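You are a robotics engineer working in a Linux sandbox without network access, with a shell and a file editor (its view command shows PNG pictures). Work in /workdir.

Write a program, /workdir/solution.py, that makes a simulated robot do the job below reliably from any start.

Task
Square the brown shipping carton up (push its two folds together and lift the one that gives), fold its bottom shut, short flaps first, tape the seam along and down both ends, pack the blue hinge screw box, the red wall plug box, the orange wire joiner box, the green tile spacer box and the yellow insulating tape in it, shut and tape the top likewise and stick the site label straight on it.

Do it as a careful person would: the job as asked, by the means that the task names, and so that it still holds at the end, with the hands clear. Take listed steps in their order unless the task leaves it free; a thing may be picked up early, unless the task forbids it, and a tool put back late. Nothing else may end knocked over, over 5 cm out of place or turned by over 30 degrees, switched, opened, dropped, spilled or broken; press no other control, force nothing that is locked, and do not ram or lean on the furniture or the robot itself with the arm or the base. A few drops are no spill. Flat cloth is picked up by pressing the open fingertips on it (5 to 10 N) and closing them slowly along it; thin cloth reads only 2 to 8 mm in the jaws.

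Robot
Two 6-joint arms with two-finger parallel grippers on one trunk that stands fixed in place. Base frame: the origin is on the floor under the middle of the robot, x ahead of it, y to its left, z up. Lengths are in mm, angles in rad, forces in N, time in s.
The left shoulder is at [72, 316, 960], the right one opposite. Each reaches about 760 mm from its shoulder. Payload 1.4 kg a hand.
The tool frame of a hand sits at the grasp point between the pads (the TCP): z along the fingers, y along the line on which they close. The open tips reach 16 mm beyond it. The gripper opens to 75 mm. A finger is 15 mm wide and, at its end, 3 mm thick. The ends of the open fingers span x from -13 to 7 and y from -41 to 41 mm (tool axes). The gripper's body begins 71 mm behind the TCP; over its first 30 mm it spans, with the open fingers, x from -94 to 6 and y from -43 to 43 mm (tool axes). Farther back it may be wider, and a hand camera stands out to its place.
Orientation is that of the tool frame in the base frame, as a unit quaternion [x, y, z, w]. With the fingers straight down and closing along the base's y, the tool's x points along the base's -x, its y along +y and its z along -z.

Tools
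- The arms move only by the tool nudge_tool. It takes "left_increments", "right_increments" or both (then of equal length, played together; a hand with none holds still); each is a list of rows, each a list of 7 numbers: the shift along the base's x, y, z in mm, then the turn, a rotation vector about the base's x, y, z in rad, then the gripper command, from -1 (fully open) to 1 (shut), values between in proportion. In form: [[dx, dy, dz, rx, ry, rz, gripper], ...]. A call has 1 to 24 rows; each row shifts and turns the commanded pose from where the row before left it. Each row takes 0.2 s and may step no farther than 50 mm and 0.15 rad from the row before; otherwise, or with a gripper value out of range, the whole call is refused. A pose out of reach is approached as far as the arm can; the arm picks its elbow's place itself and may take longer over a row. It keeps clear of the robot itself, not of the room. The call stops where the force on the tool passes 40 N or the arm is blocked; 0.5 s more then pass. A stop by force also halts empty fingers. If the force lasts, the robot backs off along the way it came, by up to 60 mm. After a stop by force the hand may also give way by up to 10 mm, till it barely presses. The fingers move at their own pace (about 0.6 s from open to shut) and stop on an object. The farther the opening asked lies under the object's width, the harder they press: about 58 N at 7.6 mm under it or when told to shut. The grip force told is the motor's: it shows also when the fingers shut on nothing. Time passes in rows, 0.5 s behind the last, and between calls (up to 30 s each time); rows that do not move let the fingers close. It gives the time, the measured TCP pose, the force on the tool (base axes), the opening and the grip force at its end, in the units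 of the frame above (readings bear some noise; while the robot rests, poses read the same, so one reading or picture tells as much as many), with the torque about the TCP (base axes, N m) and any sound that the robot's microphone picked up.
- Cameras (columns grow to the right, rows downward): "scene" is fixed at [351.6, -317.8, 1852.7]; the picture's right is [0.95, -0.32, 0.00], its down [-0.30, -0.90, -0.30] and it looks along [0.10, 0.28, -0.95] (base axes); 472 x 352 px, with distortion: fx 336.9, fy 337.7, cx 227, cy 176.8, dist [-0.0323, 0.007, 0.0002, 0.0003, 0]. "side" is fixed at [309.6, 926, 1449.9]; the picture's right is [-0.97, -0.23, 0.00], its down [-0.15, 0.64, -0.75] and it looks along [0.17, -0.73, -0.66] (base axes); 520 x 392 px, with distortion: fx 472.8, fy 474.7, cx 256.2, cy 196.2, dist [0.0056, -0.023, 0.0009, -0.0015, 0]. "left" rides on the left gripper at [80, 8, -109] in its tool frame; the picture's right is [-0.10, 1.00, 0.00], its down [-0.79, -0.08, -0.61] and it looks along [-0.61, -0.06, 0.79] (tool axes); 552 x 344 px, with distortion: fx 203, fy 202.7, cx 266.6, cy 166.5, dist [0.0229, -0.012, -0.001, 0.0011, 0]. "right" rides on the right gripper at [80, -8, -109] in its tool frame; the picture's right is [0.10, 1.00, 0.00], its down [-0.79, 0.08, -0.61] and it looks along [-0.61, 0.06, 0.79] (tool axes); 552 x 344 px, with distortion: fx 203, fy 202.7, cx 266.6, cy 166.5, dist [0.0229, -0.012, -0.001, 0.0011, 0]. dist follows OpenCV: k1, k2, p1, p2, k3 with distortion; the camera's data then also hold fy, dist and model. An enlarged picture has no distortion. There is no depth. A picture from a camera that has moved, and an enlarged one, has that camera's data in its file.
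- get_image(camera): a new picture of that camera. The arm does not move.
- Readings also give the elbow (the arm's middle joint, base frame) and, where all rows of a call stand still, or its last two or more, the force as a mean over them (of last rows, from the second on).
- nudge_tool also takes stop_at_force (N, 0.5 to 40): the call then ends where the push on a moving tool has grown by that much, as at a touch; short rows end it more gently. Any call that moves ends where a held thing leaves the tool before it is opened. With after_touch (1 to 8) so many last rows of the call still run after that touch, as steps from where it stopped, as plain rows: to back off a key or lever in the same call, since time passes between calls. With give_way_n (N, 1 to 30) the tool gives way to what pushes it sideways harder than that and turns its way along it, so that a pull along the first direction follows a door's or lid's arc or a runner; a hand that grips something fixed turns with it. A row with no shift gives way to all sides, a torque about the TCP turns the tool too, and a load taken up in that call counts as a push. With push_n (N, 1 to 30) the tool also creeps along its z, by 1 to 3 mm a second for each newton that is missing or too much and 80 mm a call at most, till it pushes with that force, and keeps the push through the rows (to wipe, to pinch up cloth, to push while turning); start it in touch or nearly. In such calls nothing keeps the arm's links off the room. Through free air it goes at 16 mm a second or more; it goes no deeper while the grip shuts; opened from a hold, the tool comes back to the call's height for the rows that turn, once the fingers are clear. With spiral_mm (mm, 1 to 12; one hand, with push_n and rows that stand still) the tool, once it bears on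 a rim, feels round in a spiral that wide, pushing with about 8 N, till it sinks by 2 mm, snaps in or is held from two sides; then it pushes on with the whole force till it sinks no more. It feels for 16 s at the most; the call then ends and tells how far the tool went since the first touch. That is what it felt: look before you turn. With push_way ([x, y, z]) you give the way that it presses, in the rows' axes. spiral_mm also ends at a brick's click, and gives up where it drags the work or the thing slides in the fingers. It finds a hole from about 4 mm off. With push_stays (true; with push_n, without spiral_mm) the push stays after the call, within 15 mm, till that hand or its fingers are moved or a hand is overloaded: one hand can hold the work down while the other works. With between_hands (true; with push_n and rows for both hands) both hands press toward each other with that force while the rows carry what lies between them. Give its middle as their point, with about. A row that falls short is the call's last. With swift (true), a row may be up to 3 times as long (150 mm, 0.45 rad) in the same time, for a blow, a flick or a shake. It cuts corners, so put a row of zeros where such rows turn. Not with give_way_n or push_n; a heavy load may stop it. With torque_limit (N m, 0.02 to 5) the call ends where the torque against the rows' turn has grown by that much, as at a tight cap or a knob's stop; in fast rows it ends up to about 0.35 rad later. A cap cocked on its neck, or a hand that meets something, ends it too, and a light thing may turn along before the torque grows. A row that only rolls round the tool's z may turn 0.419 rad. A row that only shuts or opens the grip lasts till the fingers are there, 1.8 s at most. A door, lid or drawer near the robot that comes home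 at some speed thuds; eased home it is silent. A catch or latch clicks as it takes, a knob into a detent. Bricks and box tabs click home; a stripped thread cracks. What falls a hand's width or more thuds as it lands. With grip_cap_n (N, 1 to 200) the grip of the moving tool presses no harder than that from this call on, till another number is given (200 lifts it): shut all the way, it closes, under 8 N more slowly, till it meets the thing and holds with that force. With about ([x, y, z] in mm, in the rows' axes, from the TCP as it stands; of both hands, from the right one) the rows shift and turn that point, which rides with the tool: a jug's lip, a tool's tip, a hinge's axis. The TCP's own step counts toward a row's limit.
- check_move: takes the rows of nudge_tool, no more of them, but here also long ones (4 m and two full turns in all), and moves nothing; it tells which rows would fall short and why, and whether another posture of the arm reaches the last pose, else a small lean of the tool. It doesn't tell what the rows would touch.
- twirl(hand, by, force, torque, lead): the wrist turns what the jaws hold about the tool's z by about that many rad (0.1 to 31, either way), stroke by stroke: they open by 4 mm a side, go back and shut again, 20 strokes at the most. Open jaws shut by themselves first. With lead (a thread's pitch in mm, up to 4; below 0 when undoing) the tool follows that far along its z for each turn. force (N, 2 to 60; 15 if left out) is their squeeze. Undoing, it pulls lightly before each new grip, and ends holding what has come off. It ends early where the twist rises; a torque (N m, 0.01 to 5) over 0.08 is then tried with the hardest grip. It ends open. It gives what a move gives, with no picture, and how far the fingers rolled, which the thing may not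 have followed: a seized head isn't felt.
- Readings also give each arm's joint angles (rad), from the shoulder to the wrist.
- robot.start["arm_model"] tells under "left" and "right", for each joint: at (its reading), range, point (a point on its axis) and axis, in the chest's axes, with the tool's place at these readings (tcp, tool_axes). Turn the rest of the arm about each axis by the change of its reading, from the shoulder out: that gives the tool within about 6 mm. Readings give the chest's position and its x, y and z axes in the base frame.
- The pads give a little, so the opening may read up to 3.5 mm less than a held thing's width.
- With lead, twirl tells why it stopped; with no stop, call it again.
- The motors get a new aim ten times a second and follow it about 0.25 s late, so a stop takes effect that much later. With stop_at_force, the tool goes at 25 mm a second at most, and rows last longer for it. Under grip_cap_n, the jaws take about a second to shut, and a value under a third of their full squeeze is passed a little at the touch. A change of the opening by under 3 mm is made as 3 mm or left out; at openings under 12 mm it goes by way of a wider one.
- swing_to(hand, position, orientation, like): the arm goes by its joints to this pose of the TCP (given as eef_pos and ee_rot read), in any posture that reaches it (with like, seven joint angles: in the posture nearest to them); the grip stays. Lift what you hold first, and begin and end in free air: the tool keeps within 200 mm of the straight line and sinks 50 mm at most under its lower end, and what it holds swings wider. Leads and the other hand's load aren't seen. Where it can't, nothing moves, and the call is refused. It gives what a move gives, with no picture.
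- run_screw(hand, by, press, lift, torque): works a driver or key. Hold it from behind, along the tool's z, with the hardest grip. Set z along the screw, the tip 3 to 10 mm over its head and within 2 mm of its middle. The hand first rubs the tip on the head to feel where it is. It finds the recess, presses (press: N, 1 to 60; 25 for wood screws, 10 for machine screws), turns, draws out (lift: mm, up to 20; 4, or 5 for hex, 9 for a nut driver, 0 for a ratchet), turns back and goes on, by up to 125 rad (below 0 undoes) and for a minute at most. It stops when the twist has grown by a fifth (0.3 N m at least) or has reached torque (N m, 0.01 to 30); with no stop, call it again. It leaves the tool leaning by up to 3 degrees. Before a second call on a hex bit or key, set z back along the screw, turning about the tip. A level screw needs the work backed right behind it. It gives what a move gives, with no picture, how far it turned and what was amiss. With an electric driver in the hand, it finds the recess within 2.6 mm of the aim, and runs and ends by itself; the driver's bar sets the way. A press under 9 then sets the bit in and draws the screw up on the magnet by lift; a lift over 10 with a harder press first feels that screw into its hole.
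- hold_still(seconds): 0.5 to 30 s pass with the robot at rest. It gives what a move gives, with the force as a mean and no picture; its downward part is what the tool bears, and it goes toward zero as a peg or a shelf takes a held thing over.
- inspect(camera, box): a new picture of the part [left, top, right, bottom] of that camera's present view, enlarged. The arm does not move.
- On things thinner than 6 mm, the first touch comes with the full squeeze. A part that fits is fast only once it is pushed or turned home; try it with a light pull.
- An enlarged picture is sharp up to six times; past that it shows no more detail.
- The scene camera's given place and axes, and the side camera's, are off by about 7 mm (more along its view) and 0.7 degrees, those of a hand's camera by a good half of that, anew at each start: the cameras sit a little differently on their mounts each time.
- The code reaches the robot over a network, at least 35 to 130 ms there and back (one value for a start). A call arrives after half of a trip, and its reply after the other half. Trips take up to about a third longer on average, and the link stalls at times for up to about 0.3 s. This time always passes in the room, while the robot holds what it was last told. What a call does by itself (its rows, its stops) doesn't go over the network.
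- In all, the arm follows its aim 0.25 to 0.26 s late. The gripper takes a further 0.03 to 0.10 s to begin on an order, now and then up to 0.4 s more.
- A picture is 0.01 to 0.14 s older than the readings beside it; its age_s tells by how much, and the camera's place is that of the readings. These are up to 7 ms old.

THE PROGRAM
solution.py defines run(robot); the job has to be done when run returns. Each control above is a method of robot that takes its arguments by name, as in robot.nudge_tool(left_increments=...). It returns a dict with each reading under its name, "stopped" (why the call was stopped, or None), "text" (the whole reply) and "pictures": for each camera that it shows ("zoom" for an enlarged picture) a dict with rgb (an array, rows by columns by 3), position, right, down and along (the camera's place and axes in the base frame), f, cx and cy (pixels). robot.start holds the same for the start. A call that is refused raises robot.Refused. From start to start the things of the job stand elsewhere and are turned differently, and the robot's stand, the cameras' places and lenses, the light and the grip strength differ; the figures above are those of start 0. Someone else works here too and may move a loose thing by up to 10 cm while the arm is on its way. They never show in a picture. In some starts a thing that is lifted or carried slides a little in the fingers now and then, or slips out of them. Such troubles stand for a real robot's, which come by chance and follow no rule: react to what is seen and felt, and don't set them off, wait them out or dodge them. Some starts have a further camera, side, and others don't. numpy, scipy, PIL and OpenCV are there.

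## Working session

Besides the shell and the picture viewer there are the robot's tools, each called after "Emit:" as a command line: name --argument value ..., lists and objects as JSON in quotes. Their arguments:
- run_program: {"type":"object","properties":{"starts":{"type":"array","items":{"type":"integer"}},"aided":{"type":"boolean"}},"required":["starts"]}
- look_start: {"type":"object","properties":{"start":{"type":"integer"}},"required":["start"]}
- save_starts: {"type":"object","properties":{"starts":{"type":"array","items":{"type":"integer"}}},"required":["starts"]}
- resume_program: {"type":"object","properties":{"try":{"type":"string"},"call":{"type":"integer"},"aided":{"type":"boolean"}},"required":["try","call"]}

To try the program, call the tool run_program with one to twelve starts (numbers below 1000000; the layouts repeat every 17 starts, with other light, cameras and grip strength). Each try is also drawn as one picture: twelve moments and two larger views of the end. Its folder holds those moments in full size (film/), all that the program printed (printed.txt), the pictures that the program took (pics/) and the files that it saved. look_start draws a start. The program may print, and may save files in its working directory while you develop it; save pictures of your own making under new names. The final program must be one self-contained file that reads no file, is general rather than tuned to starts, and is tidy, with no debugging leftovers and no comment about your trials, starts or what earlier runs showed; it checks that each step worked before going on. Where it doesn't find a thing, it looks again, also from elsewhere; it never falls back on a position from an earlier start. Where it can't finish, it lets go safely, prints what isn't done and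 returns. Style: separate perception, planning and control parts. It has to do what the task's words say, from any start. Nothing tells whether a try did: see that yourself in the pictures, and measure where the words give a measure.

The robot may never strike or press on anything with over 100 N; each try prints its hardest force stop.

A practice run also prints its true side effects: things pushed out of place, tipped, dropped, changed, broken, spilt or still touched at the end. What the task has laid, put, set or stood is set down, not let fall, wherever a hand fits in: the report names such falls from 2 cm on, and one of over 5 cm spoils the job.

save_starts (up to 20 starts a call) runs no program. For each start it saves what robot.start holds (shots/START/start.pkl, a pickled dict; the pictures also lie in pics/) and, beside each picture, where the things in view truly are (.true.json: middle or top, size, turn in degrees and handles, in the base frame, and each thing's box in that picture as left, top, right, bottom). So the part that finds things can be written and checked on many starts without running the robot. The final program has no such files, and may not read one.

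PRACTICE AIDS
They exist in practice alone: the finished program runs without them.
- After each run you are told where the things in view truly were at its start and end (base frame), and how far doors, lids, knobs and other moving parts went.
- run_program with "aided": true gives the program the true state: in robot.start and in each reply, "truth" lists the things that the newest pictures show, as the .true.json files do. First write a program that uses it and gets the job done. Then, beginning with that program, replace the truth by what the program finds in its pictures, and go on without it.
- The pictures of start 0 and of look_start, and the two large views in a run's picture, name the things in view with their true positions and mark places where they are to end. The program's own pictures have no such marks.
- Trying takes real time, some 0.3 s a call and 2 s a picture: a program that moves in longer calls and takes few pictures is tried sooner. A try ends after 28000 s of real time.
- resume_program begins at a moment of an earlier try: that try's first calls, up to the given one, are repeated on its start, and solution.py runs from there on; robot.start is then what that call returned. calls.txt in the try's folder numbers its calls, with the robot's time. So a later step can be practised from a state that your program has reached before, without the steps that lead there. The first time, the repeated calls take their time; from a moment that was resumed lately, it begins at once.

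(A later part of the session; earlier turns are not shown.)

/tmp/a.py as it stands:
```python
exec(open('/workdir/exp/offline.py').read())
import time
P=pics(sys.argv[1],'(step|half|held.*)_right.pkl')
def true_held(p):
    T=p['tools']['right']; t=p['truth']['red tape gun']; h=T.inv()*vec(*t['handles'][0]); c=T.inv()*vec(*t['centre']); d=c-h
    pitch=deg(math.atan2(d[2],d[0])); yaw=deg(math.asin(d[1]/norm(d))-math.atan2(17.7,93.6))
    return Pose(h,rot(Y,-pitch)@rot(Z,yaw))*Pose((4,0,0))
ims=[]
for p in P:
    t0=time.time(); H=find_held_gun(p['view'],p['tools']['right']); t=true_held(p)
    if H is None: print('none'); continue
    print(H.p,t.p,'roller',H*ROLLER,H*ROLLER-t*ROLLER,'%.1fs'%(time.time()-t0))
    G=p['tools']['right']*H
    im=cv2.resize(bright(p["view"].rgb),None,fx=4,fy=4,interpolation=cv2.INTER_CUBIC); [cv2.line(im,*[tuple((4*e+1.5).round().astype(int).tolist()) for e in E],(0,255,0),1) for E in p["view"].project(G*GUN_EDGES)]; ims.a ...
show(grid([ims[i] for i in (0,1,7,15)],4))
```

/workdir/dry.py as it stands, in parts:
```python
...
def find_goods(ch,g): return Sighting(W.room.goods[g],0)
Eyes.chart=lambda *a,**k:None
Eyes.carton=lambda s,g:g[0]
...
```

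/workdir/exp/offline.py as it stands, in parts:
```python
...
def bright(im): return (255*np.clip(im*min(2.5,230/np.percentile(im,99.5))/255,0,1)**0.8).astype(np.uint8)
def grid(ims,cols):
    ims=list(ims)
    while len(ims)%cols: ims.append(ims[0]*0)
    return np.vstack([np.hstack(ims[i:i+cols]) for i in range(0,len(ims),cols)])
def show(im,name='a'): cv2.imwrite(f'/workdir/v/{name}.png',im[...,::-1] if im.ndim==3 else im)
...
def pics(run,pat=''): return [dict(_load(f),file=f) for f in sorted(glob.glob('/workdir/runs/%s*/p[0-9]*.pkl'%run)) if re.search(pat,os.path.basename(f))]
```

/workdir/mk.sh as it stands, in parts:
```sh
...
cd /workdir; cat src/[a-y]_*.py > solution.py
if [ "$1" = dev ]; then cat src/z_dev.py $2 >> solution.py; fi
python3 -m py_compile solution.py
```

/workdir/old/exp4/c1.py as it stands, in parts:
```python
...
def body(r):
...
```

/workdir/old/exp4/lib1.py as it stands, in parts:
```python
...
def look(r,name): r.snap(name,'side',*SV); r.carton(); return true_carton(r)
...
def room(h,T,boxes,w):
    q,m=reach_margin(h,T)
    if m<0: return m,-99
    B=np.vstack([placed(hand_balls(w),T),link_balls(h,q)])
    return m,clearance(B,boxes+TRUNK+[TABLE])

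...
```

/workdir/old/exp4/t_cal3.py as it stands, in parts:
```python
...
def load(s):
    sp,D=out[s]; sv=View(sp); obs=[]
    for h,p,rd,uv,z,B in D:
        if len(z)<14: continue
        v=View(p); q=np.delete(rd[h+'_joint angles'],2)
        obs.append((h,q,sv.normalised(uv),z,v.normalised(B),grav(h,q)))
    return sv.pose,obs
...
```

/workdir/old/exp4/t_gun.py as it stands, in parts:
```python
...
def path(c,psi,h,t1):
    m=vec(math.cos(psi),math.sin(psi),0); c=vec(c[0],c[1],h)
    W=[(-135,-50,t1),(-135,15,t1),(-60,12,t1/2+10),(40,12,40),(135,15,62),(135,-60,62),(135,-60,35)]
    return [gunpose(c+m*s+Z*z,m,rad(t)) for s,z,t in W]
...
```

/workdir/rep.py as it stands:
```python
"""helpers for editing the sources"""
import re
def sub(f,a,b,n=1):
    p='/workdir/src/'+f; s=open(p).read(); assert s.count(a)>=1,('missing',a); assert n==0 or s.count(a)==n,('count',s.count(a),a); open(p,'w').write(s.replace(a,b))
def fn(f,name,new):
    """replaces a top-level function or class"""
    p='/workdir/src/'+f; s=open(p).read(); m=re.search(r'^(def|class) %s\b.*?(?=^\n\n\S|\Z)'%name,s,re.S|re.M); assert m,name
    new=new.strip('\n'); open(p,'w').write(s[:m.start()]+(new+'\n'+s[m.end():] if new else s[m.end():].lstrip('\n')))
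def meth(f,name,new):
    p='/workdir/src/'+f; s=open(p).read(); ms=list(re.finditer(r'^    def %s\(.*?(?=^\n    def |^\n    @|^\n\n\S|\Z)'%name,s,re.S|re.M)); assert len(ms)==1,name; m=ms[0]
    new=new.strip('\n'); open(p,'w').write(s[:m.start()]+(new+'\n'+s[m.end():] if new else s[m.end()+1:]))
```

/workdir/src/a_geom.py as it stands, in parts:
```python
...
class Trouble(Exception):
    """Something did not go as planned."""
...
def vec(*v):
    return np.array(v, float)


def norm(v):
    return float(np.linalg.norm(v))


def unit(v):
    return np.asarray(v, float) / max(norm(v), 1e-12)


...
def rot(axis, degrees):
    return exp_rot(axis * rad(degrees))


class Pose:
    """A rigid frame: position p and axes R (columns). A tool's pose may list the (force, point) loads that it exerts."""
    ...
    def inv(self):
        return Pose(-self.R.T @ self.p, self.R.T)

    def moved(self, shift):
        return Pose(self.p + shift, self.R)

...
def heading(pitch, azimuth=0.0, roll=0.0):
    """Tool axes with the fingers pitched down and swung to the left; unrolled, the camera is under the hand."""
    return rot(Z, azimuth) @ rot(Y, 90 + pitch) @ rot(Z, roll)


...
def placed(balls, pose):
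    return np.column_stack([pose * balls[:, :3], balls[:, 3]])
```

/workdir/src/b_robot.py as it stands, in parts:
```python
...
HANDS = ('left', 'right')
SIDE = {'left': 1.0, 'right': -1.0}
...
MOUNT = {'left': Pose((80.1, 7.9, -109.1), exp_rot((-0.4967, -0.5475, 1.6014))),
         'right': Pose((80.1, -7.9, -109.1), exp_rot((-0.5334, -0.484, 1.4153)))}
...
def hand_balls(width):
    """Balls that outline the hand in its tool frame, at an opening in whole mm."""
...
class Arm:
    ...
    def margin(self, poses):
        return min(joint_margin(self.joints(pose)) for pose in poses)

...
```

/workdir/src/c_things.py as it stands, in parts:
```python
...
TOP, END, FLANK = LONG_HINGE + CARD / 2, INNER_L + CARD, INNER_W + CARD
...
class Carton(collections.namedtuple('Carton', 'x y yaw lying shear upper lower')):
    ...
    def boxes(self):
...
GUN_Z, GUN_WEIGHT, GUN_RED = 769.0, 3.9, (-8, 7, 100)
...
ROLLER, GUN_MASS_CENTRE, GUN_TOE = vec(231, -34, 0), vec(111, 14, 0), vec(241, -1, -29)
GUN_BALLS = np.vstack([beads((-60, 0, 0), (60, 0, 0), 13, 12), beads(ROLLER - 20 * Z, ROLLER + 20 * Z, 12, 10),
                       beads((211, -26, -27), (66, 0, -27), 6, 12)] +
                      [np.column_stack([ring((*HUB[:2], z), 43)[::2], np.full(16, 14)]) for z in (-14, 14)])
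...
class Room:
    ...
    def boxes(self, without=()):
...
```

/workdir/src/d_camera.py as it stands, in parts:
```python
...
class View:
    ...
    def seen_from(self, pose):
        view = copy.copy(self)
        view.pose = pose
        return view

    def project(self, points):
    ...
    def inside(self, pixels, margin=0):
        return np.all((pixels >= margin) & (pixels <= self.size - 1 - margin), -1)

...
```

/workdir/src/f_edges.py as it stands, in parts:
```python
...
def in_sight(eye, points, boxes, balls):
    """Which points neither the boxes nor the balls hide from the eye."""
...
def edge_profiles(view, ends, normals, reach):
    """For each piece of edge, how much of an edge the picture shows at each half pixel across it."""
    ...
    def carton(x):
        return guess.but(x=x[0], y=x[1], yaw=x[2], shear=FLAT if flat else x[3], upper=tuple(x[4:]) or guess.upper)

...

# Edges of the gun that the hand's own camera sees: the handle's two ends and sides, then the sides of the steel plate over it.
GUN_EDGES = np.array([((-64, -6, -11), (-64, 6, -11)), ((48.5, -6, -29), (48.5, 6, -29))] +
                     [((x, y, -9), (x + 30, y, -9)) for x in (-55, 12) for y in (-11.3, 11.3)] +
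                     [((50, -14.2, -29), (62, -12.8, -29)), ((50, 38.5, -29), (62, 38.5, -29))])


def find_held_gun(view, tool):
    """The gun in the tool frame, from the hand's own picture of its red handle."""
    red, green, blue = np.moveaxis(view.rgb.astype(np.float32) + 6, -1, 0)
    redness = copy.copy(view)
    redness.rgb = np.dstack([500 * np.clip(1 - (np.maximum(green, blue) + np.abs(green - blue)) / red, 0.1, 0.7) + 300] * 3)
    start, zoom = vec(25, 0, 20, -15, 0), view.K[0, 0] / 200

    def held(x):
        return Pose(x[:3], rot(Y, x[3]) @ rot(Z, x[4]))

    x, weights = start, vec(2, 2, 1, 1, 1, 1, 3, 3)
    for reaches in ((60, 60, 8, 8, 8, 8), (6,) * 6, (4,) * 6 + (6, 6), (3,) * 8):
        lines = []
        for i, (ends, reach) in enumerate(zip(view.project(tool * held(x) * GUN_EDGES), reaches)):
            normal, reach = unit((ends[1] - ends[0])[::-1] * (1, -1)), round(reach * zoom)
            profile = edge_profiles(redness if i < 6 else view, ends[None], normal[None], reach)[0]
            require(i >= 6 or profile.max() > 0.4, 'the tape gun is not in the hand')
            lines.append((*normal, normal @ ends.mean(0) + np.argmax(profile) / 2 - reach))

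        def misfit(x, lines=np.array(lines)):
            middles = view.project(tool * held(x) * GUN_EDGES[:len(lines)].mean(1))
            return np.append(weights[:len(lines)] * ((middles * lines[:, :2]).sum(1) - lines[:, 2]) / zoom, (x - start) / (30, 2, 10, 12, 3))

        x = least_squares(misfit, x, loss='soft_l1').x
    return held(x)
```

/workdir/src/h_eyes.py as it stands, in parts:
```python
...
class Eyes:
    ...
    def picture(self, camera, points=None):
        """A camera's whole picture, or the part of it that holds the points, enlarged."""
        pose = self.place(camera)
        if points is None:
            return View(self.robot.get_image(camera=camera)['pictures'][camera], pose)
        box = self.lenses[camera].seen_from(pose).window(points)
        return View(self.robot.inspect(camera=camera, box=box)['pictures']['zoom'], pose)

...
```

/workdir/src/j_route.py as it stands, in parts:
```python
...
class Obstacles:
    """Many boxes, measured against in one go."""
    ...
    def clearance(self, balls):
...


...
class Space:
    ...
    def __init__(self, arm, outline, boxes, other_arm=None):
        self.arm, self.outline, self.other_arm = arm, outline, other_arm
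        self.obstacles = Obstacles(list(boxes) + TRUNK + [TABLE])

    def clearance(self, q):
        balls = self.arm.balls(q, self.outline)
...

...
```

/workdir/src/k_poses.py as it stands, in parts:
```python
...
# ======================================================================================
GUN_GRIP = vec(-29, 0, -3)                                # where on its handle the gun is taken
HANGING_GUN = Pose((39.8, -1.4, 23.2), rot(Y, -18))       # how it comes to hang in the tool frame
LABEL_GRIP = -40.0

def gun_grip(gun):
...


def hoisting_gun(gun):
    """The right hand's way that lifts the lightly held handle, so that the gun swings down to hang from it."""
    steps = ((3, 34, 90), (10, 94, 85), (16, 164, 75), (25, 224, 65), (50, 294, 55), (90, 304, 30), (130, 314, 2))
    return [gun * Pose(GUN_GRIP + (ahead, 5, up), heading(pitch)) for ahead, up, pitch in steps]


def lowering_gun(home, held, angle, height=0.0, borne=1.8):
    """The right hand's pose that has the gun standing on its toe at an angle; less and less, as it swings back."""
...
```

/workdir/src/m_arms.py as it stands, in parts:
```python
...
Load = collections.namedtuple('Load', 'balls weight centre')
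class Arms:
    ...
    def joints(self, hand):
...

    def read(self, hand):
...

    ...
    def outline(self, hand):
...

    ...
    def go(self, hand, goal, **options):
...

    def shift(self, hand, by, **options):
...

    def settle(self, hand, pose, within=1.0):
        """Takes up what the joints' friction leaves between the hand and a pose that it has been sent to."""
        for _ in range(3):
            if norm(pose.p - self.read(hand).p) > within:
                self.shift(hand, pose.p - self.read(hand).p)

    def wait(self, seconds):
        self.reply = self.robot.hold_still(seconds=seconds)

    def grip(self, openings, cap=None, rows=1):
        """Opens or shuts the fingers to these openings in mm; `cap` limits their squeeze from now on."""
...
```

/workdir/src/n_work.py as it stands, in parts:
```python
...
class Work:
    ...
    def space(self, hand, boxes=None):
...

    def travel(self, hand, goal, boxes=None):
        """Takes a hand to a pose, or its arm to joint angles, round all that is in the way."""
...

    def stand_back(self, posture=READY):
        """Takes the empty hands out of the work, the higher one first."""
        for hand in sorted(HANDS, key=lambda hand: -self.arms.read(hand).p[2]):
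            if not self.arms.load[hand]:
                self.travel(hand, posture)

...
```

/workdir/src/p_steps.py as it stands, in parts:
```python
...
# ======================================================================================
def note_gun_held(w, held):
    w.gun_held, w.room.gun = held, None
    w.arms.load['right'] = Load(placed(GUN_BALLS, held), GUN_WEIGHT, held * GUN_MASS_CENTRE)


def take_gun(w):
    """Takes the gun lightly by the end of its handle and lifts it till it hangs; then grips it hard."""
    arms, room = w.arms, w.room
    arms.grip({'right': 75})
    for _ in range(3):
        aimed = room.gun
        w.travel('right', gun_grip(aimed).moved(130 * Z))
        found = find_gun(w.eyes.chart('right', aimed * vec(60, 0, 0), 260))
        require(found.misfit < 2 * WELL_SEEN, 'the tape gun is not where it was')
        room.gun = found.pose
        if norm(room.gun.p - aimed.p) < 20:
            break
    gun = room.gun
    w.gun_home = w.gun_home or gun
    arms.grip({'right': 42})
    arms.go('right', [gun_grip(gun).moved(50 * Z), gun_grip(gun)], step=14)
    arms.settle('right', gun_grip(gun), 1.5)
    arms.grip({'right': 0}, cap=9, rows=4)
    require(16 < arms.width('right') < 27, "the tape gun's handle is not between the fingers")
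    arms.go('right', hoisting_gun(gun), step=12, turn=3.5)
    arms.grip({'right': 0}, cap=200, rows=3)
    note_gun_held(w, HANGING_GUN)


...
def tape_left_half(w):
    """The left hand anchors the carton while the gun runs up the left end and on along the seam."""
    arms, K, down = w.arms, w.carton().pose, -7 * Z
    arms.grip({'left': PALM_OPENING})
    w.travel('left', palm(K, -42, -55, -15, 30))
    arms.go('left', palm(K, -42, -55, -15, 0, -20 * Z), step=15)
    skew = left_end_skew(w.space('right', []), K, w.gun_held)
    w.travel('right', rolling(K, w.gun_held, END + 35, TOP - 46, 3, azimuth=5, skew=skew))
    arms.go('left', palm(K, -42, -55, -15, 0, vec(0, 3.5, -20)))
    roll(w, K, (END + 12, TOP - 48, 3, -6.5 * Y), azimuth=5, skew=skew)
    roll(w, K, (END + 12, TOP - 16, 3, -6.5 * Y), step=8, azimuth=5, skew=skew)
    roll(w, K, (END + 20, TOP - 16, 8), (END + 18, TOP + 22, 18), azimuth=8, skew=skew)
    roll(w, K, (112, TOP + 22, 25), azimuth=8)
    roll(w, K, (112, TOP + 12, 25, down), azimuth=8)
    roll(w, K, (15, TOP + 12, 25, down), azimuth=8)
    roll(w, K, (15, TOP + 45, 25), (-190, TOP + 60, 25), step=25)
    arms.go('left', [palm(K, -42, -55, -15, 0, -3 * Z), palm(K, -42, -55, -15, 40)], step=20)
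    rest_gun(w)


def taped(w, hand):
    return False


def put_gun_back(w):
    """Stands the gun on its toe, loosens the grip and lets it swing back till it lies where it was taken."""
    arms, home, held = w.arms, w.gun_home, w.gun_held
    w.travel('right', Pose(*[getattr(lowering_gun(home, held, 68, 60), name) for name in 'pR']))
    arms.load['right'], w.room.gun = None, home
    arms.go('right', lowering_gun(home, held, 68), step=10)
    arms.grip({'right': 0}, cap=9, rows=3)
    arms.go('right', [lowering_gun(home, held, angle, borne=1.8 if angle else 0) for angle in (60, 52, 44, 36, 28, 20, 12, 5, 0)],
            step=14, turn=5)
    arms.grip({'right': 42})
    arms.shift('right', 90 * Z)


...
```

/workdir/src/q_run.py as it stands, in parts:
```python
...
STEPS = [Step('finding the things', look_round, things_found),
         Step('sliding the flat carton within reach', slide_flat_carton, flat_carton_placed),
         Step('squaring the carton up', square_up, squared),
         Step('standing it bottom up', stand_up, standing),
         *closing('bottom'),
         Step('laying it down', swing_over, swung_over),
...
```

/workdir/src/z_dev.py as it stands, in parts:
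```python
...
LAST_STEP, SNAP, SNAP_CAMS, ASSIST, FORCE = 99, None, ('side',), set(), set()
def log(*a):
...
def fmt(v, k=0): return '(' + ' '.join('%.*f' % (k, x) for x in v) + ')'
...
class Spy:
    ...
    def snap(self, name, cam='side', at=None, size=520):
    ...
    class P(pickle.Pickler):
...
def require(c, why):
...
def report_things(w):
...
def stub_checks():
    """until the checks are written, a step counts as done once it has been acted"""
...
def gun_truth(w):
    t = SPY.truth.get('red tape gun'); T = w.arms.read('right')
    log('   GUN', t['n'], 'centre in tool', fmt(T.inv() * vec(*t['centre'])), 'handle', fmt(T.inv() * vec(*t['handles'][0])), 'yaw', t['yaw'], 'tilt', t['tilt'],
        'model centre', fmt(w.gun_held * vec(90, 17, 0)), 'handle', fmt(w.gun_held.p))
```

View /workdir/v/a.png

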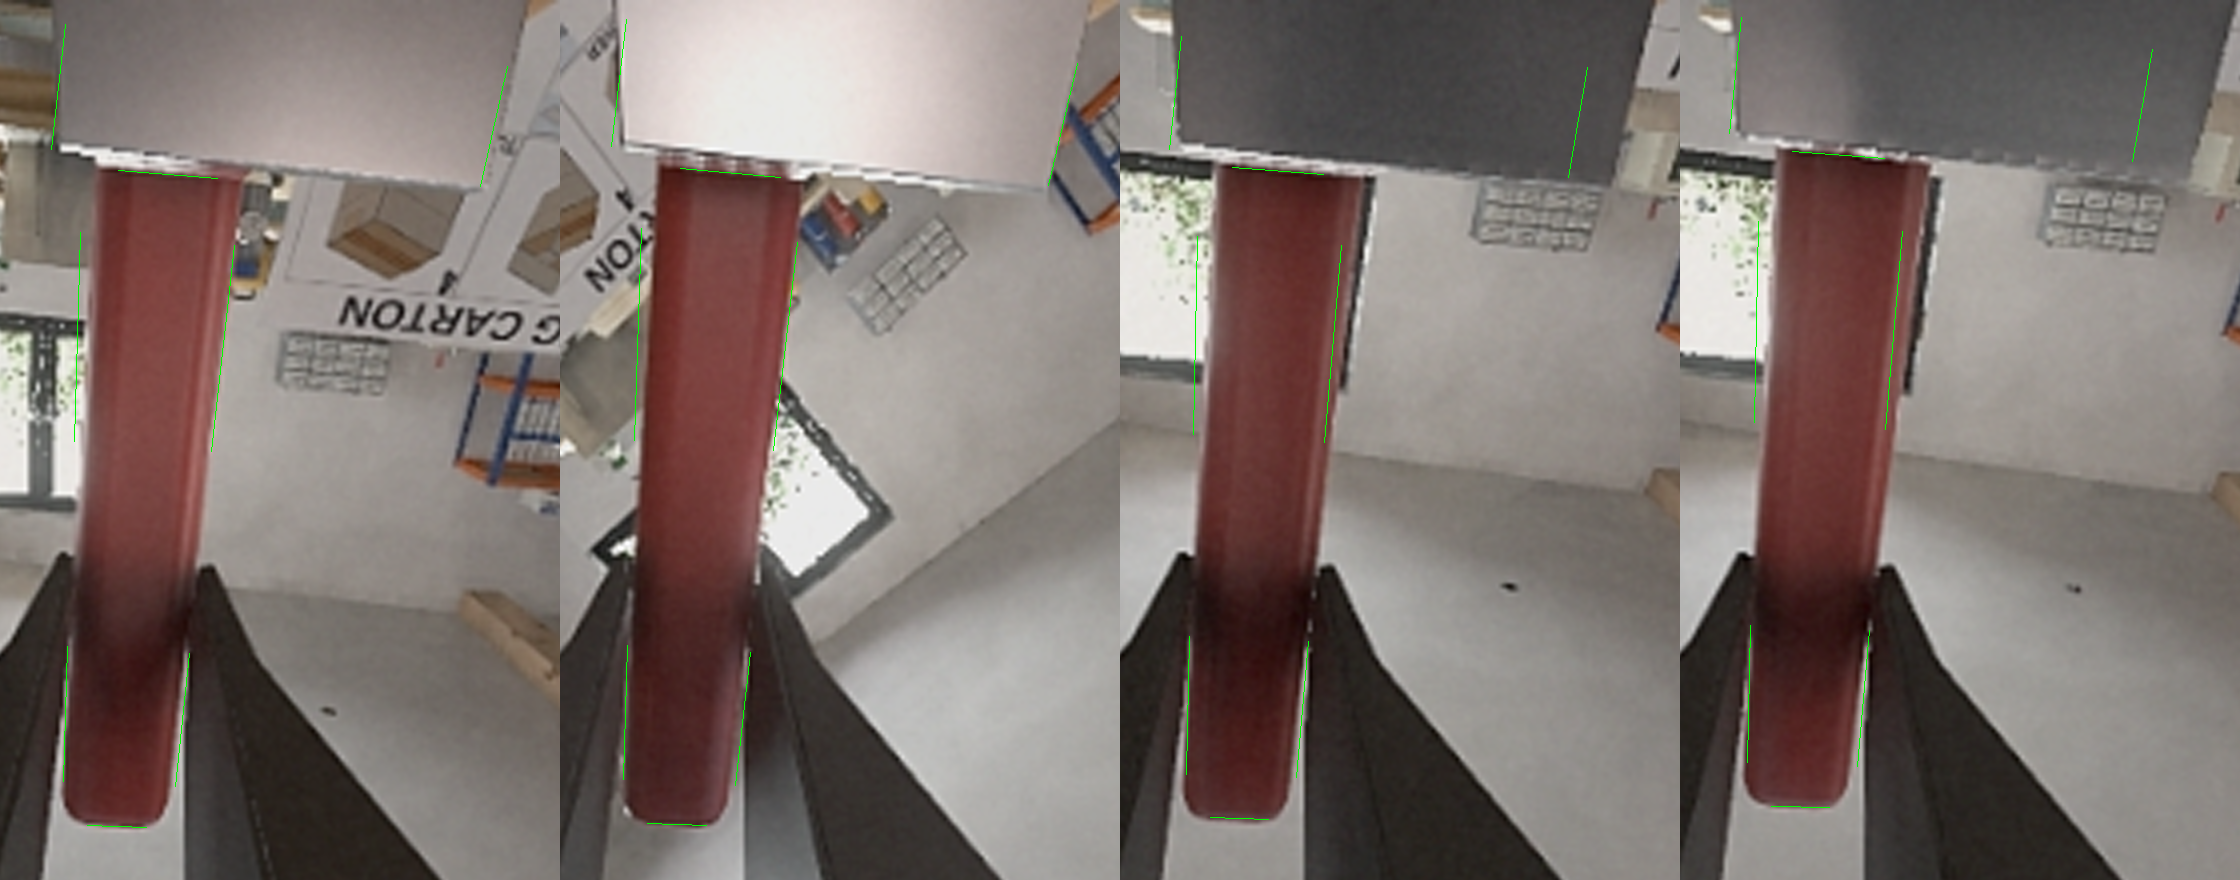

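```bash
cd /workdir; python3 - <<'E'
from rep import *
s=open('/workdir/src/f_edges.py').read(); i=s.index('# Edges of the gun')
s=s[:i]+'''# Edges of the gun that the hand's own camera sees: the handle's two ends and sides, then the sides of the steel plate over it.
GUN_EDGES = np.array([((-64, -6, -11), (-64, 6, -11)), ((48, -6, -27), (48, 6, -27))] +
                     [((x, y, -9), (x + 25, y, -9)) for x in (-55, 18) for y in (-11, 11)] +
                     [((49.5, -13.6, -29), (58, -14.9, -29)), ((49.5, 38.7, -29), (58, 38.6, -29))])


def redness(view):
    red, green, blue = np.moveaxis(view.rgb.astype(np.float32) + 6, -1, 0)
    view = copy.copy(view)
    view.rgb = np.dstack([300 + 500 * np.clip(1 - (np.maximum(green, blue) + np.abs(green - blue)) / red, 0.05, 0.4)] * 3)
    return view


def find_held_gun(whole, close, tool):
    """The gun in the tool frame, from the hand's own picture and an enlarged one of where the handle meets the plate."""
    start, weights = vec(25, 0, 20, -15, 0), vec(2, 2, 1, 1, 2, 2, 3, 3)
    rough, fine = [redness(whole)] * 6, [redness(whole)] * 4 + [redness(close)] * 2 + [close] * 2

    def held(x):
        return Pose(x[:3], rot(Y, x[3]) @ rot(Z, x[4]))

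    def gap_to_edge(view, edge, reach):
        """How far, as a function of x, a model's edge lies from the strongest edge near it in the view."""
        ends, zoom = view.project(tool * held(x) * edge), view.K[0, 0] / 200
        normal, reach = unit((ends[1] - ends[0])[::-1] * (1, -1)), round(reach * zoom)
        profile = edge_profiles(view, ends[None], normal[None], reach)[0]
        require(view is close or profile.max() > 0.4, 'the tape gun is not in the hand')
        found = normal @ ends.mean(0) + np.argmax(profile) / 2 - reach
        return lambda x: (normal @ view.project(tool * held(x) * edge.mean(0)) - found) / zoom

    x = start
    for views, reaches in ((rough, (60, 60, 8, 8, 8, 8)), (rough, (6,) * 6), (fine, (4,) * 6), (fine, (4,) * 7 + (9,)), (fine, (3,) * 8)):
        gaps = list(map(gap_to_edge, views, GUN_EDGES, reaches))
        x = least_squares(lambda x: [w * gap(x) for w, gap in zip(weights, gaps)] + list((x - start) / (30, 2, 10, 12, 3)), x, loss='soft_l1').x
    return held(x)
'''
open('/workdir/src/f_edges.py','w').write(s)
E
sed -i "s/find_held_gun(p\['view'\],/find_held_gun(p['view'],p['view'],/" /tmp/a.py; python3 /tmp/a.py 063
```

```text
[11.6 -0.4 25.4] [10.8 -0.9 30.4] roller [237.1 -38.8  72.6] [ 1.5 -1.5 -9.3] 0.2s
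[11.5 -0.3 26.2] [ 7.8  1.  29.1] roller [237.  -37.1  74.1] [ 4.1 -4.  -6.8] 0.2s
[12.8 -0.5 25.8] [ 7.6  0.1 30.8] roller [237.2 -38.5  78. ] [ 5.3  0.9 -4.6] 0.2s
[12.9 -0.6 25.6] [ 7.9 -0.4 31. ] roller [237.3 -38.9  77.3] [ 4.6 -2.1 -5.5] 0.2s
[13.1 -0.5 25.2] [ 7.1 -1.2 30.9] roller [238.  -38.2  75.2] [ 6.3 -1.  -8.3] 0.2s
[12.7 -0.4 26. ] [ 6.8 -0.5 29.6] roller [236.8 -38.7  79.2] [ 5.7 -4.4 -6.2] 0.2s
[12.3 -0.2 25.6] [ 8.4 -2.5 30.5] roller [238.6 -38.9  68.2] [  4.6   0.1 -10.2] 0.1s
[12.2 -0.2 25.8] [ 9.6 -1.2 30.8] roller [238.3 -39.   69.1] [ 2.8 -1.1 -7.6] 0.2s
[14.3  0.3 23.8] [ 8.9  4.8 26.4] roller [241.8 -30.8  66.5] [  5.3 -13.8  -7.3] 0.2s
[13.9  0.1 24.9] [ 9.5  5.4 26.9] roller [240.6 -25.8  74.4] [ 4.5 -7.1 -3.4] 0.2s
[14.3 -0.  24.9] [12.1  1.9 28.7] roller [239.6 -38.   73. ] [ 2.7 -1.8 -6.3] 0.2s
[14.5 -0.2 24.6] [13.3  0.9 29.7] roller [239.6 -39.7  72.4] [ 1.2 -2.3 -5.9] 0.2s
[14.7 -0.1 24.3] [11.1  2.8 28.1] roller [240.  -39.9  70.9] [ 3.9 -6.1 -7.9] 0.1s
[15.6  0.  23.7] [12.   2.9 27.4] roller [243.2 -37.3  60. ] [ 2.9 -7.3 -4.2] 0.2s
[16.2 -0.2 22. ] [12.4 -1.4 29.5] roller [245.4 -37.4  46.9] [  4.1  -1.1 -12.8] 0.2s
[15.3 -0.2 24.3] [13.8 -1.3 29.7] roller [243.7 -38.2  54.8] [ 1.3 -2.  -7.6] 0.2s
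```

```bash
cd /workdir; python3 - <<'E'
from rep import *
sub('f_edges.py','((-64, -6, -11), (-64, 6, -11)), ((48, -6, -27), (48, 6, -27))','((-62, -6, -11), (-62, 6, -11)), ((50, -6, -27), (50, 6, -27))')
sub('f_edges.py','((49.5, -13.6, -29), (58, -14.9, -29)), ((49.5, 38.7, -29), (58, 38.6, -29))','((51.5, -13.6, -29), (60, -14.9, -29)), ((51.5, 38.7, -29), (60, 38.6, -29))')
s=open('/workdir/src/h_eyes.py').read()
s+='''
    def held_gun(self):
        tool = self.body.read('right')
        close = self.picture('right', tool * np.array([(20, -20, 0), (20, 45, 0), (95, -20, 0), (95, 45, 0)]))
        return find_held_gun(self.picture('right'), close, tool)
'''
open('/workdir/src/h_eyes.py','w').write(s)
s=open('/workdir/src/j_route.py').read()
s+='''
    def viewpoint(self, lens, points, normal, steepest, seed):
        """A tool pose from which the hand's camera has points on a face in plain sight, squarely and near."""
        rng, centre, found = np.random.default_rng(seed), points.mean(0), []
        for _ in range(3000):
            axes, way = heading(rng.uniform(5, steepest), rng.uniform(-90, 90)), unit(normal + 0.6 * rng.normal(size=3))
            distance = rng.uniform(220, 480)
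            pose = Pose(centre + distance * way - axes @ self.arm.mount.p, axes)
            view = lens.seen_from(pose * self.arm.mount)
            if view.inside(view.project(points), 15).all() and self.arm.margin([pose]) > 0.15:
                found.append((np.dot(way, normal) / math.sqrt(distance), len(found), pose))
        for _, _, pose in sorted(found, reverse=True):
            hidden = np.vstack([placed(self.outline[self.outline[:, 2] > -100], pose), self.other_arm])
            if self.clearance(self.arm.joints(pose)) > 30 and in_sight(pose * self.arm.mount.p, points, self.boxes, hidden).all():
                return pose
        raise Trouble('the %s hand has no place to look from' % self.arm.hand)
'''
open('/workdir/src/j_route.py','w').write(s)
sub('j_route.py','''self.arm, self.outline, self.other_arm = arm, outline, other_arm''','''self.arm, self.outline, self.boxes, self.other_arm = arm, outline, boxes, other_arm''')
sub('n_work.py','''    def stand_back(''','''    def look(self, hand, points, normal=Z):
        """Takes a hand to where it sees points on a face well, and gives an enlarged picture of them."""
        steepest = 40 if self.arms.load[hand] else 100
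        self.travel(hand, self.space(hand).viewpoint(self.eyes.lenses[hand], points + 3 * normal, normal, steepest, self.arms.moves))
        return self.eyes.picture(hand, np.vstack([points + 15, points - 15]))

    def stand_back(''')
meth('m_arms.py','settle','''
    def settle(self, hand, pose, within=1.0):
        """Takes up what the joints' friction leaves between the hand and a pose in free air that it has been sent to."""
        for _ in range(3):
            miss = pose.p - self.read(hand).p
            if norm(miss) > within:
                require(norm(self.goal[hand].p + miss - pose.p) < 20, 'something is in the way of the %s hand' % hand)
                self.shift(hand, miss)
''')
fn('p_steps.py','note_gun_held','''
def note_gun_held(w):
    """Measures how the gun sits in the hand now."""
    held = w.gun_held = w.eyes.held_gun()
    w.arms.load['right'], w.room.gun = Load(placed(GUN_BALLS, held), GUN_WEIGHT, held * GUN_MASS_CENTRE), None
''')
sub('p_steps.py','''    arms.grip({'right': 42})
    arms.go('right', [gun_grip(gun).moved(50 * Z), gun_grip(gun)], step=14)
    arms.settle('right', gun_grip(gun), 1.5)
    arms.grip''','''    arms.grip({'right': opening_for_gun(room, gun)})
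    arms.go('right', gun_grip(gun).moved(38 * Z), step=20)
    arms.settle('right', gun_grip(gun).moved(38 * Z))
    arms.shift('right', -38 * Z, step=10)
    require(arms.read('right').p[2] < gun_grip(gun).p[2] + 6, "the fingers do not get down round the tape gun's handle")
    arms.settle('right', gun_grip(gun), 2.0)
    arms.grip''')
sub('p_steps.py','''    note_gun_held(w, HANGING_GUN)''','''    note_gun_held(w)''')
sub('k_poses.py','''HANGING_GUN = Pose((39.8, -1.4, 23.2), rot(Y, -18))       # how it comes to hang in the tool frame
''','')
sub('k_poses.py','''GUN_GRIP = vec(-29, 0, -3)                                # where''','''GUN_GRIP = vec(-29, 0, -3)  # where''')
sub('k_poses.py','''def hoisting_gun(gun):''','''def opening_for_gun(room, gun):
    """As wide as the things beside the gun's handle allow."""
    others = Obstacles(room.boxes(without=('gun',)))
    return next((width for width in (44, 40, 36) if others.clearance(placed(hand_balls(width), gun_grip(gun))) > 8), 32)


def hoisting_gun(gun):''')
sub('p_steps.py','''    arms.grip({'right': 42})
    arms.shift''','''    arms.grip({'right': opening_for_gun(w.room, home)})
    arms.shift''')
sub('p_steps.py','''    w.travel('right', Pose(*[getattr(lowering_gun(home, held, 68, 60), name) for name in 'pR']))''','''    w.travel('right', lowering_gun(home, held, 68, 60))''')
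sub('p_steps.py','''    arms, home, held = w.arms, w.gun_home, w.gun_held
''','''    note_gun_held(w)
    arms, home, held = w.arms, w.gun_home, w.gun_held
''')
sub('p_steps.py','''    arms, K, down = w.arms, w.carton().pose, -7 * Z
''','''    arms, K, down = w.arms, w.carton().pose, -7 * Z
    note_gun_held(w)
''')
sub('p_steps.py','''def taped(w, hand):''','''def end_points(K, hand):
    return K * np.array([(x, SIDE[hand] * END, z) for x in (-50, 50) for z in (TOP, TOP - 62)])


def taped(w, hand):''')
sub('z_dev.py',"""'model centre', fmt(w.gun_held * vec(90, 17, 0)), 'handle', fmt(w.gun_held.p))""","""'model centre', fmt(w.gun_held * vec(89.6, 17.7, 0)), 'handle', fmt(w.gun_held * vec(-4, 0, 0)))""")
s=open('/workdir/dry.py').read()
s=s.replace("Eyes.chart=","Eyes.held_gun=lambda s:Pose((30,0,22),rot(Y,-18))\nEyes.picture=lambda *a,**k:None\nEyes.chart=")
open('/workdir/dry.py','w').write(s)
E
cat > exp/t1.py <<'E'
LAST_STEP=14; ASSIST={'carton'}; TRIES=1; SNAP='put_gun'; SNAP_CAMS=('side',)
stub_checks()
def after_step(w,i):
    if i in (12,31): w.acted.add(('right',w.room.carton.lower))
    if i in (13,32): w.acted.add(('left',w.room.carton.lower))
    if i in (11,): gun_truth(w)
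    if i in (12,13):
        c=w.carton(); K=c.pose; SPY.snap('taped','side')
        if min(c.upper)<80: raise Trouble('open')
        for h in HANDS: w.look(h,end_points(K,h),SIDE[h]*K.R[:,1])
    if i==14: w.eyes.picture('scene'); report_things(w)
_roll=roll
def roll(w,K,*a,**k):
    _roll(w,K,*a,**k); r=K.inv()*(w.arms.read('right')*(w.gun_held*ROLLER)); log('      roller',fmt(r-TOP*Z),'aim',fmt((a[-1][0],a[-1][1]-TOP)))
E
cat > /tmp/x.py <<'E'
_t=tape_left_half
def tl(w):
    _t(w); K=w.carton().pose
    for h in HANDS:
        t0=time.time(); w.look(h,end_points(K,h),SIDE[h]*K.R[:,1]); P=w.arms.goal[h]; NOTES.append('look %s cam %s z %s %.1fs'%(h,K.inv()*(P*MOUNT[h].p),100*P.R[:,2],time.time()-t0))
STEPS[13]=STEPS[13]._replace(act=tl)
E
./dry.py 0 -s 1 14 -x /tmp/x.py; ./mk.sh dev exp/t1.py
```

```text
== layout 0 calls 109 robot 291 s cpu 14
1 flat at [520. 100.   0.] from [520. 100. -90.]
9 fold_long_flaps:245 rc -8
9 fold_long_flaps:268 lc -13
9 fold_long_flaps:269 lc -13
13 look left cam [-64. 336.  41.] z [ 34. -84. -41.] 0.4s
13 look right cam [-218. -450.  172.] z [ 77.  29. -56.] 1.0s
```

Emit:
resume_program --try "062_start0" --call 123 --aided true

```text
start 0: the program ran to its end; ended at 463 s after 76 calls; force stops 0; side effects: none; picture: runs/064_start0/film.png
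truly, at the start (base frame, mm): brown shipping carton middle [520.0, 100.0, 742.0], turned -90.0 degrees; blue hinge screw box middle [398.0, 312.0, 759.0], turned 68.0 degrees; brown shipping carton inside top [475.0, 100.0, 828.0], turned -90.0 degrees; red wall plug box middle [418.0, 500.0, 760.0], turned -6.0 degrees; orange wire joiner box middle [703.0, 355.0, 758.0], turned -160.0 degrees; green tile spacer box middle [525.0, 311.0, 757.0], turned -90.0 degrees; yellow insulating tape middle [632.0, 482.0, 749.0], turned -110.0 degrees; site label middle [440.0, -415.0, 815.0], turned -90.0 degrees; brown shipping carton back bottom flap middle [426.0, -70.0, 752.0], turned to 0.0 degrees (shut 90.0, open 0.0); brown shipping carton right bottom flap middle [430.0, -105.0, 745.0], turned to -0.0 degrees (shut 90.0, open 0.0); brown shipping carton front bottom flap middle [426.0, 100.0, 742.0], turned to 0.0 degrees (shut 90.0, open 0.0); brown shipping carton left bottom flap middle [430.0, 135.0, 749.0], turned to 0.0 degrees (shut 90.0, open 0.0); brown shipping carton back wall middle [520.0, -70.0, 752.0], turned to 178.0 degrees (shut 90.0, open 0.0); brown shipping carton left wall middle [520.0, 135.0, 749.0], turned to 2.0 degrees (shut 90.0, open 0.0); brown shipping carton back top flap middle [614.0, -70.0, 752.0], turned to 0.0 degrees (shut 90.0, open 0.0); brown shipping carton front top flap middle [614.0, 100.0, 742.0], turned to 0.0 degrees (shut 90.0, open 0.0)
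truly, at the end (base frame, mm): brown shipping carton middle [360.0, -12.0, 876.0], turned -91.0 degrees; blue hinge screw box middle [398.0, 312.0, 759.0], turned 68.0 degrees; brown shipping carton inside top [447.0, -14.0, 921.0], turned -91.0 degrees; red wall plug box middle [418.0, 500.0, 760.0], turned -6.0 degrees; orange wire joiner box middle [703.0, 355.0, 758.0], turned -160.0 degrees; green tile spacer box middle [525.0, 311.0, 757.0], turned -90.0 degrees; yellow insulating tape middle [632.0, 482.0, 749.0], turned -110.0 degrees; site label middle [440.0, -415.0, 815.0], turned -90.0 degrees; label feeder middle [466.0, -415.0, 777.0], turned -90.0 degrees
truly, parts that move: brown shipping carton back bottom flap turns from 90 (shut) to 0 (open) degrees: 0 at the start, 0 to 90.3 on the way, 90.2 at the end; brown shipping carton right bottom flap turns from 90 (shut) to 0 (open) degrees: -0 at the start, -0 to 90 on the way, 90 at the end; brown shipping carton front bottom flap turns from 90 (shut) to 0 (open) degrees: 0 at the start, 0 to 90.3 on the way, 90.3 at the end; brown shipping carton left bottom flap turns from 90 (shut) to 0 (open) degrees: 0 at the start, 0 to 90 on the way, 90 at the end; brown shipping carton back wall turns from 90 (shut) to 0 (open) degrees: 178 at the start, 91.8 to 178 on the way, 92 at the end; brown shipping carton left wall turns from 90 (shut) to 0 (open) degrees: 2 at the start, 2 to 88.2 on the way, 88 at the end; brown shipping carton back top flap turns from 90 (shut) to 0 (open) degrees: 0 at the start, 0 to 1.6 on the way, 1.2 at the end; brown shipping carton front top flap turns from 90 (shut) to 0 (open) degrees: 0 at the start, -4.3 to 2.3 on the way, -1.6 at the end
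reached the end, cpu 10
```

```bash
cd /workdir; ./lg 64 11 17 | cut -c1-170; cat > /tmp/a.py <<'E'
exec(open('/workdir/exp/offline.py').read())
P=pics(sys.argv[1],sys.argv[2]); print([os.path.basename(p['file']) for p in P])
show(grid([cv2.resize(bright(p['view'].rgb),(520,350)) for p in P],int(sys.argv[3])))
E
cp /tmp/a.py pv.py; python3 pv.py 064 'look|carton' 3
```

```text
##### 064_start0
== 11 taking the tape gun (resume at 123, t=304)
#124 take_gun:3 R(289 -515 1067) e(2 0 0) F(1 1 1) w74.9 | S(439 -15) y-1.0 s-2 (48 53 89 89)
#125 take_gun:6 R(433 -316 882) e(0 -3 2) F(0 1 0) w74.9
#127 take_gun:14 R(434 -315 880) e(0 -3 0) F(-4 1 0) w31.8
#128 take_gun:15 R(434 -315 791) e(2 -1 3) F(0 1 1) w31.8
#129 take_gun:16 R(432 -315 788) e(2 -2 2) F(1 0 0) w31.8
#130 take_gun:16 R(432 -315 788) e(1 -4 2) F(2 0 0) w31.8
#131 take_gun:16 R(432 -313 788) e(1 -3 2) F(0 1 0) w31.8
#132 take_gun:17 R(433 -313 751) e(2 -2 3) F(0 0 0) w31.8
#133 take_gun:19 R(432 -313 750) e(2 -1 3) F(0 0 1) w31.8
#134 take_gun:20 R(432 -314 749) e(2 -2 2) F(0 0 1) w22.1
#135 take_gun:22 R(461 -308 978) e(-115 -6 -103) F(0 0 -3) w22.1
#136 take_gun:22 R(567 -304 1031) e(-8 -1 -51) F(-3 0 -4) w22.1
#137 take_gun:23 R(568 -303 1032) e(-8 -1 -49) F(-1 0 -4) w21.8
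   GUN 139 centre in tool (103 17 46) handle (15 0 14) yaw 2.0 tilt 81 model centre (103 16 40) handle (14 -2 11)
== 12 taping the bottom's right half (resume at 137, t=331)
   SEEN S(440 -14) y-0.8 s-2 (48 53 89 89)  TRUE S(439 -15) y-1.0 s-2 (48 53 89 89)
#141 tape_right_half:4 L(289 509 1064) e(2 -1 0) F(0 0 -1) w60.0
#142 tape_right_half:5 L(489 63 1048) e(1 -1 3) F(1 0 2) w60.0
#143 tape_right_half:7 L(483 65 953) e(-4 1 -7) F(-1 2 15) w58.9 | S(444 -15) y-1.0 s-2 (88 90 90 90)
#144 tape_right_half:9 R(449 -156 1145) e(2 -2 -5) F(1 1 -2) w21.8
#145 tape_right_half:10 R(447 -156 1126) e(0 -3 -2) F(-1 0 4) w21.8 | S(444 -15) y-1.0 s-2 (90 90 90 90) heard: rip
      roller (-1 22 8) aim (28 12)
#146 tape_right_half:11 R(445 -307 1106) e(0 1 -6) F(2 1 3) w21.8 heard: rip, rip, rip
      roller (-5 -108 8) aim (-110 12)
#147 tape_right_half:12 R(446 -368 1044) e(2 -2 -2) F(0 0 -2) w21.8
      roller (1 -145 -24) aim (-142 -20)
#148 tape_right_half:13 R(443 -357 1044) e(-1 2 -2) F(0 -7 -3) w21.8 | S(444 -14) y-1.0 s-2 (90 90 90 90) heard: rip
      roller (-8 -130 -17) aim (-136 -20)
#149 tape_right_half:14 R(444 -356 1011) e(-1 3 0) F(0 -5 -3) w21.8 | S(444 -13) y-1.0 s-2 (90 90 90 90) heard: rip
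      roller (-6 -130 -52) aim (-136 -55)
#150 tape_right_half:15 R(445 -323 1229) e(0 -2 -3) F(-1 1 -8) w21.8 | S(444 -14) y-1.0 s-2 (90 90 90 90) heard: snap
      roller (0 -215 67) aim (-214 70)
#151 tape_right_half:16 L(488 64 1016) e(0 1 -4) F(-2 0 -1) w60.0 | S(441 -13) y-1.0 s-2 (90 90 90 90)
#152 rest_gun:1 R(486 -400 1109) e(0 0 -2) F(1 -1 -2) w21.8
#153 carton:4 L(287 508 1063) e(0 -2 0) F(-2 -1 -2) w60.0
   SEEN S(442 -13) y-0.7 s-2 (87 90 85 72)  TRUE S(441 -13) y-1.0 s-2 (90 90 90 90)
   !! carton seen wrongly
#156 look:3 L(516 208 950) e(1 2 3) F(-1 0 0) w60.0
#158 look:3 R(374 -439 1032) e(2 -2 -5) F(0 -2 -3) w21.8
== 13 taping the bottom's left half (resume at 158, t=382)
#160 carton:4 L(288 509 1062) e(0 -1 -2) F(1 1 0) w60.0
   SEEN S(442 -13) y-0.8 s-2 (87 88 78 71)  TRUE S(441 -13) y-1.0 s-2 (90 90 90 90)
   !! carton seen wrongly
#164 tape_left_half:5 L(411 -69 993) e(2 0 3) F(0 0 1) w60.0
#165 tape_left_half:6 L(405 -61 954) e(-3 9 -6) F(-2 1 20) w58.4 | S(447 -13) y-1.0 s-2 (90 90 90 90)
#166 tape_left_half:8 R(445 159 1130) e(11 -7 -3) F(4 7 -1) w21.8 the right forearm leant on something, up to 6 N
#167 tape_left_half:9 L(405 -58 953) e(-3 11 -7) F(-2 -2 19) w58.4 the left forearm leant on something, up to 6 N
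#168 tape_left_half:10 R(441 132 1127) e(9 -11 -4) F(1 6 -3) w21.8 the right forearm leant on something, up to 8 N heard: rip
      roller (9 116 -51) aim (136 -48)
#169 tape_left_half:11 R(436 134 1157) e(3 -9 -6) F(-1 2 -7) w21.8 heard: rip
      roller (2 117 -21) aim (136 -16)
#170 tape_left_half:12 R(441 85 1194) e(1 0 -5) F(1 2 -2) w21.8
      roller (0 138 17) aim (142 22)
#171 tape_left_half:13 R(462 25 1185) e(2 0 -6) F(1 1 -2) w21.8
      roller (0 107 15) aim (112 22)
#172 tape_left_half:14 R(459 22 1177) e(-1 -3 -4) F(-1 -1 4) w21.8 heard: rip
      roller (-4 103 6) aim (112 12)
#173 tape_left_half:15 R(460 -66 1174) e(1 6 -7) F(1 1 3) w21.8 heard: rip, rip
      roller (-4 22 6) aim (15 12)
#174 tape_left_half:16 R(447 -279 1221) e(2 -1 -8) F(0 0 -6) w21.8 heard: snap
      roller (-2 -190 52) aim (-190 60)
#175 tape_left_half:17 L(409 -68 997) e(1 1 -2) F(0 -2 0) w60.0 | S(447 -16) y-1.0 s-2 (90 90 90 90)
#176 rest_gun:1 R(487 -402 1111) e(1 -2 -1) F(2 -1 -3) w21.8
#177 carton:4 L(289 509 1061) e(1 -1 -2) F(2 1 0) w60.0
   SEEN S(448 -16) y-0.7 s-2 (81 79 88 72)  TRUE S(447 -16) y-1.0 s-2 (90 90 90 90)
   !! carton seen wrongly
#180 look:3 L(520 186 946) e(1 5 4) F(-3 -2 0) w60.0
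#182 look:3 R(432 -447 1045) e(-1 -1 -4) F(-1 1 -5) w21.8
== 14 putting the tape gun back (resume at 182, t=437)
#186 put_gun_back:4 R(641 -304 1056) e(1 0 1) F(3 0 -4) w21.8
#188 put_gun_back:6 R(641 -306 991) e(1 -2 -3) F(0 0 -2) w21.8
#190 put_gun_back:7 R(641 -306 992) e(1 -2 -3) F(0 0 -2) w22.1
#191 put_gun_back:8 R(438 -319 833) e(40 -3 82) F(-1 0 -1) w22.1
#192 put_gun_back:8 R(409 -322 764) e(12 -6 13) F(-3 -2 6) w22.2
#194 put_gun_back:10 R(402 -319 753) e(4 -3 3) F(0 -1 0) w32.2
#195 put_gun_back:11 R(397 -318 839) e(0 -2 -2) F(0 0 0) w32.2
   THINGS blu (1 -1 0) -1, red (1 -2 0) 1, ora (2 -1 0) -1, gre (2 -1 0) 0, yel (2 -2 0) 3, gun (32 9 0) -0.2, label (2 -1 0) -0.7 | carton S(447 -16) y-1.0 s-2 (90 90 90
#198 run:15 L(290 508 1065) e(3 -2 1) F(1 1 2) w60.0
#199 run:15 R(290 -517 1064) e(3 -2 -3) F(2 -1 2) w32.2
== end (resume at 199)
['p0140_carton_scene.pkl', 'p0154_carton_scene.pkl', 'p0157_look_left.pkl', 'p0159_look_right.pkl', 'p0161_carton_scene.pkl', 'p0178_carton_scene.pkl', 'p0181_look_left.pkl', 'p0183_look_right.pkl']
```

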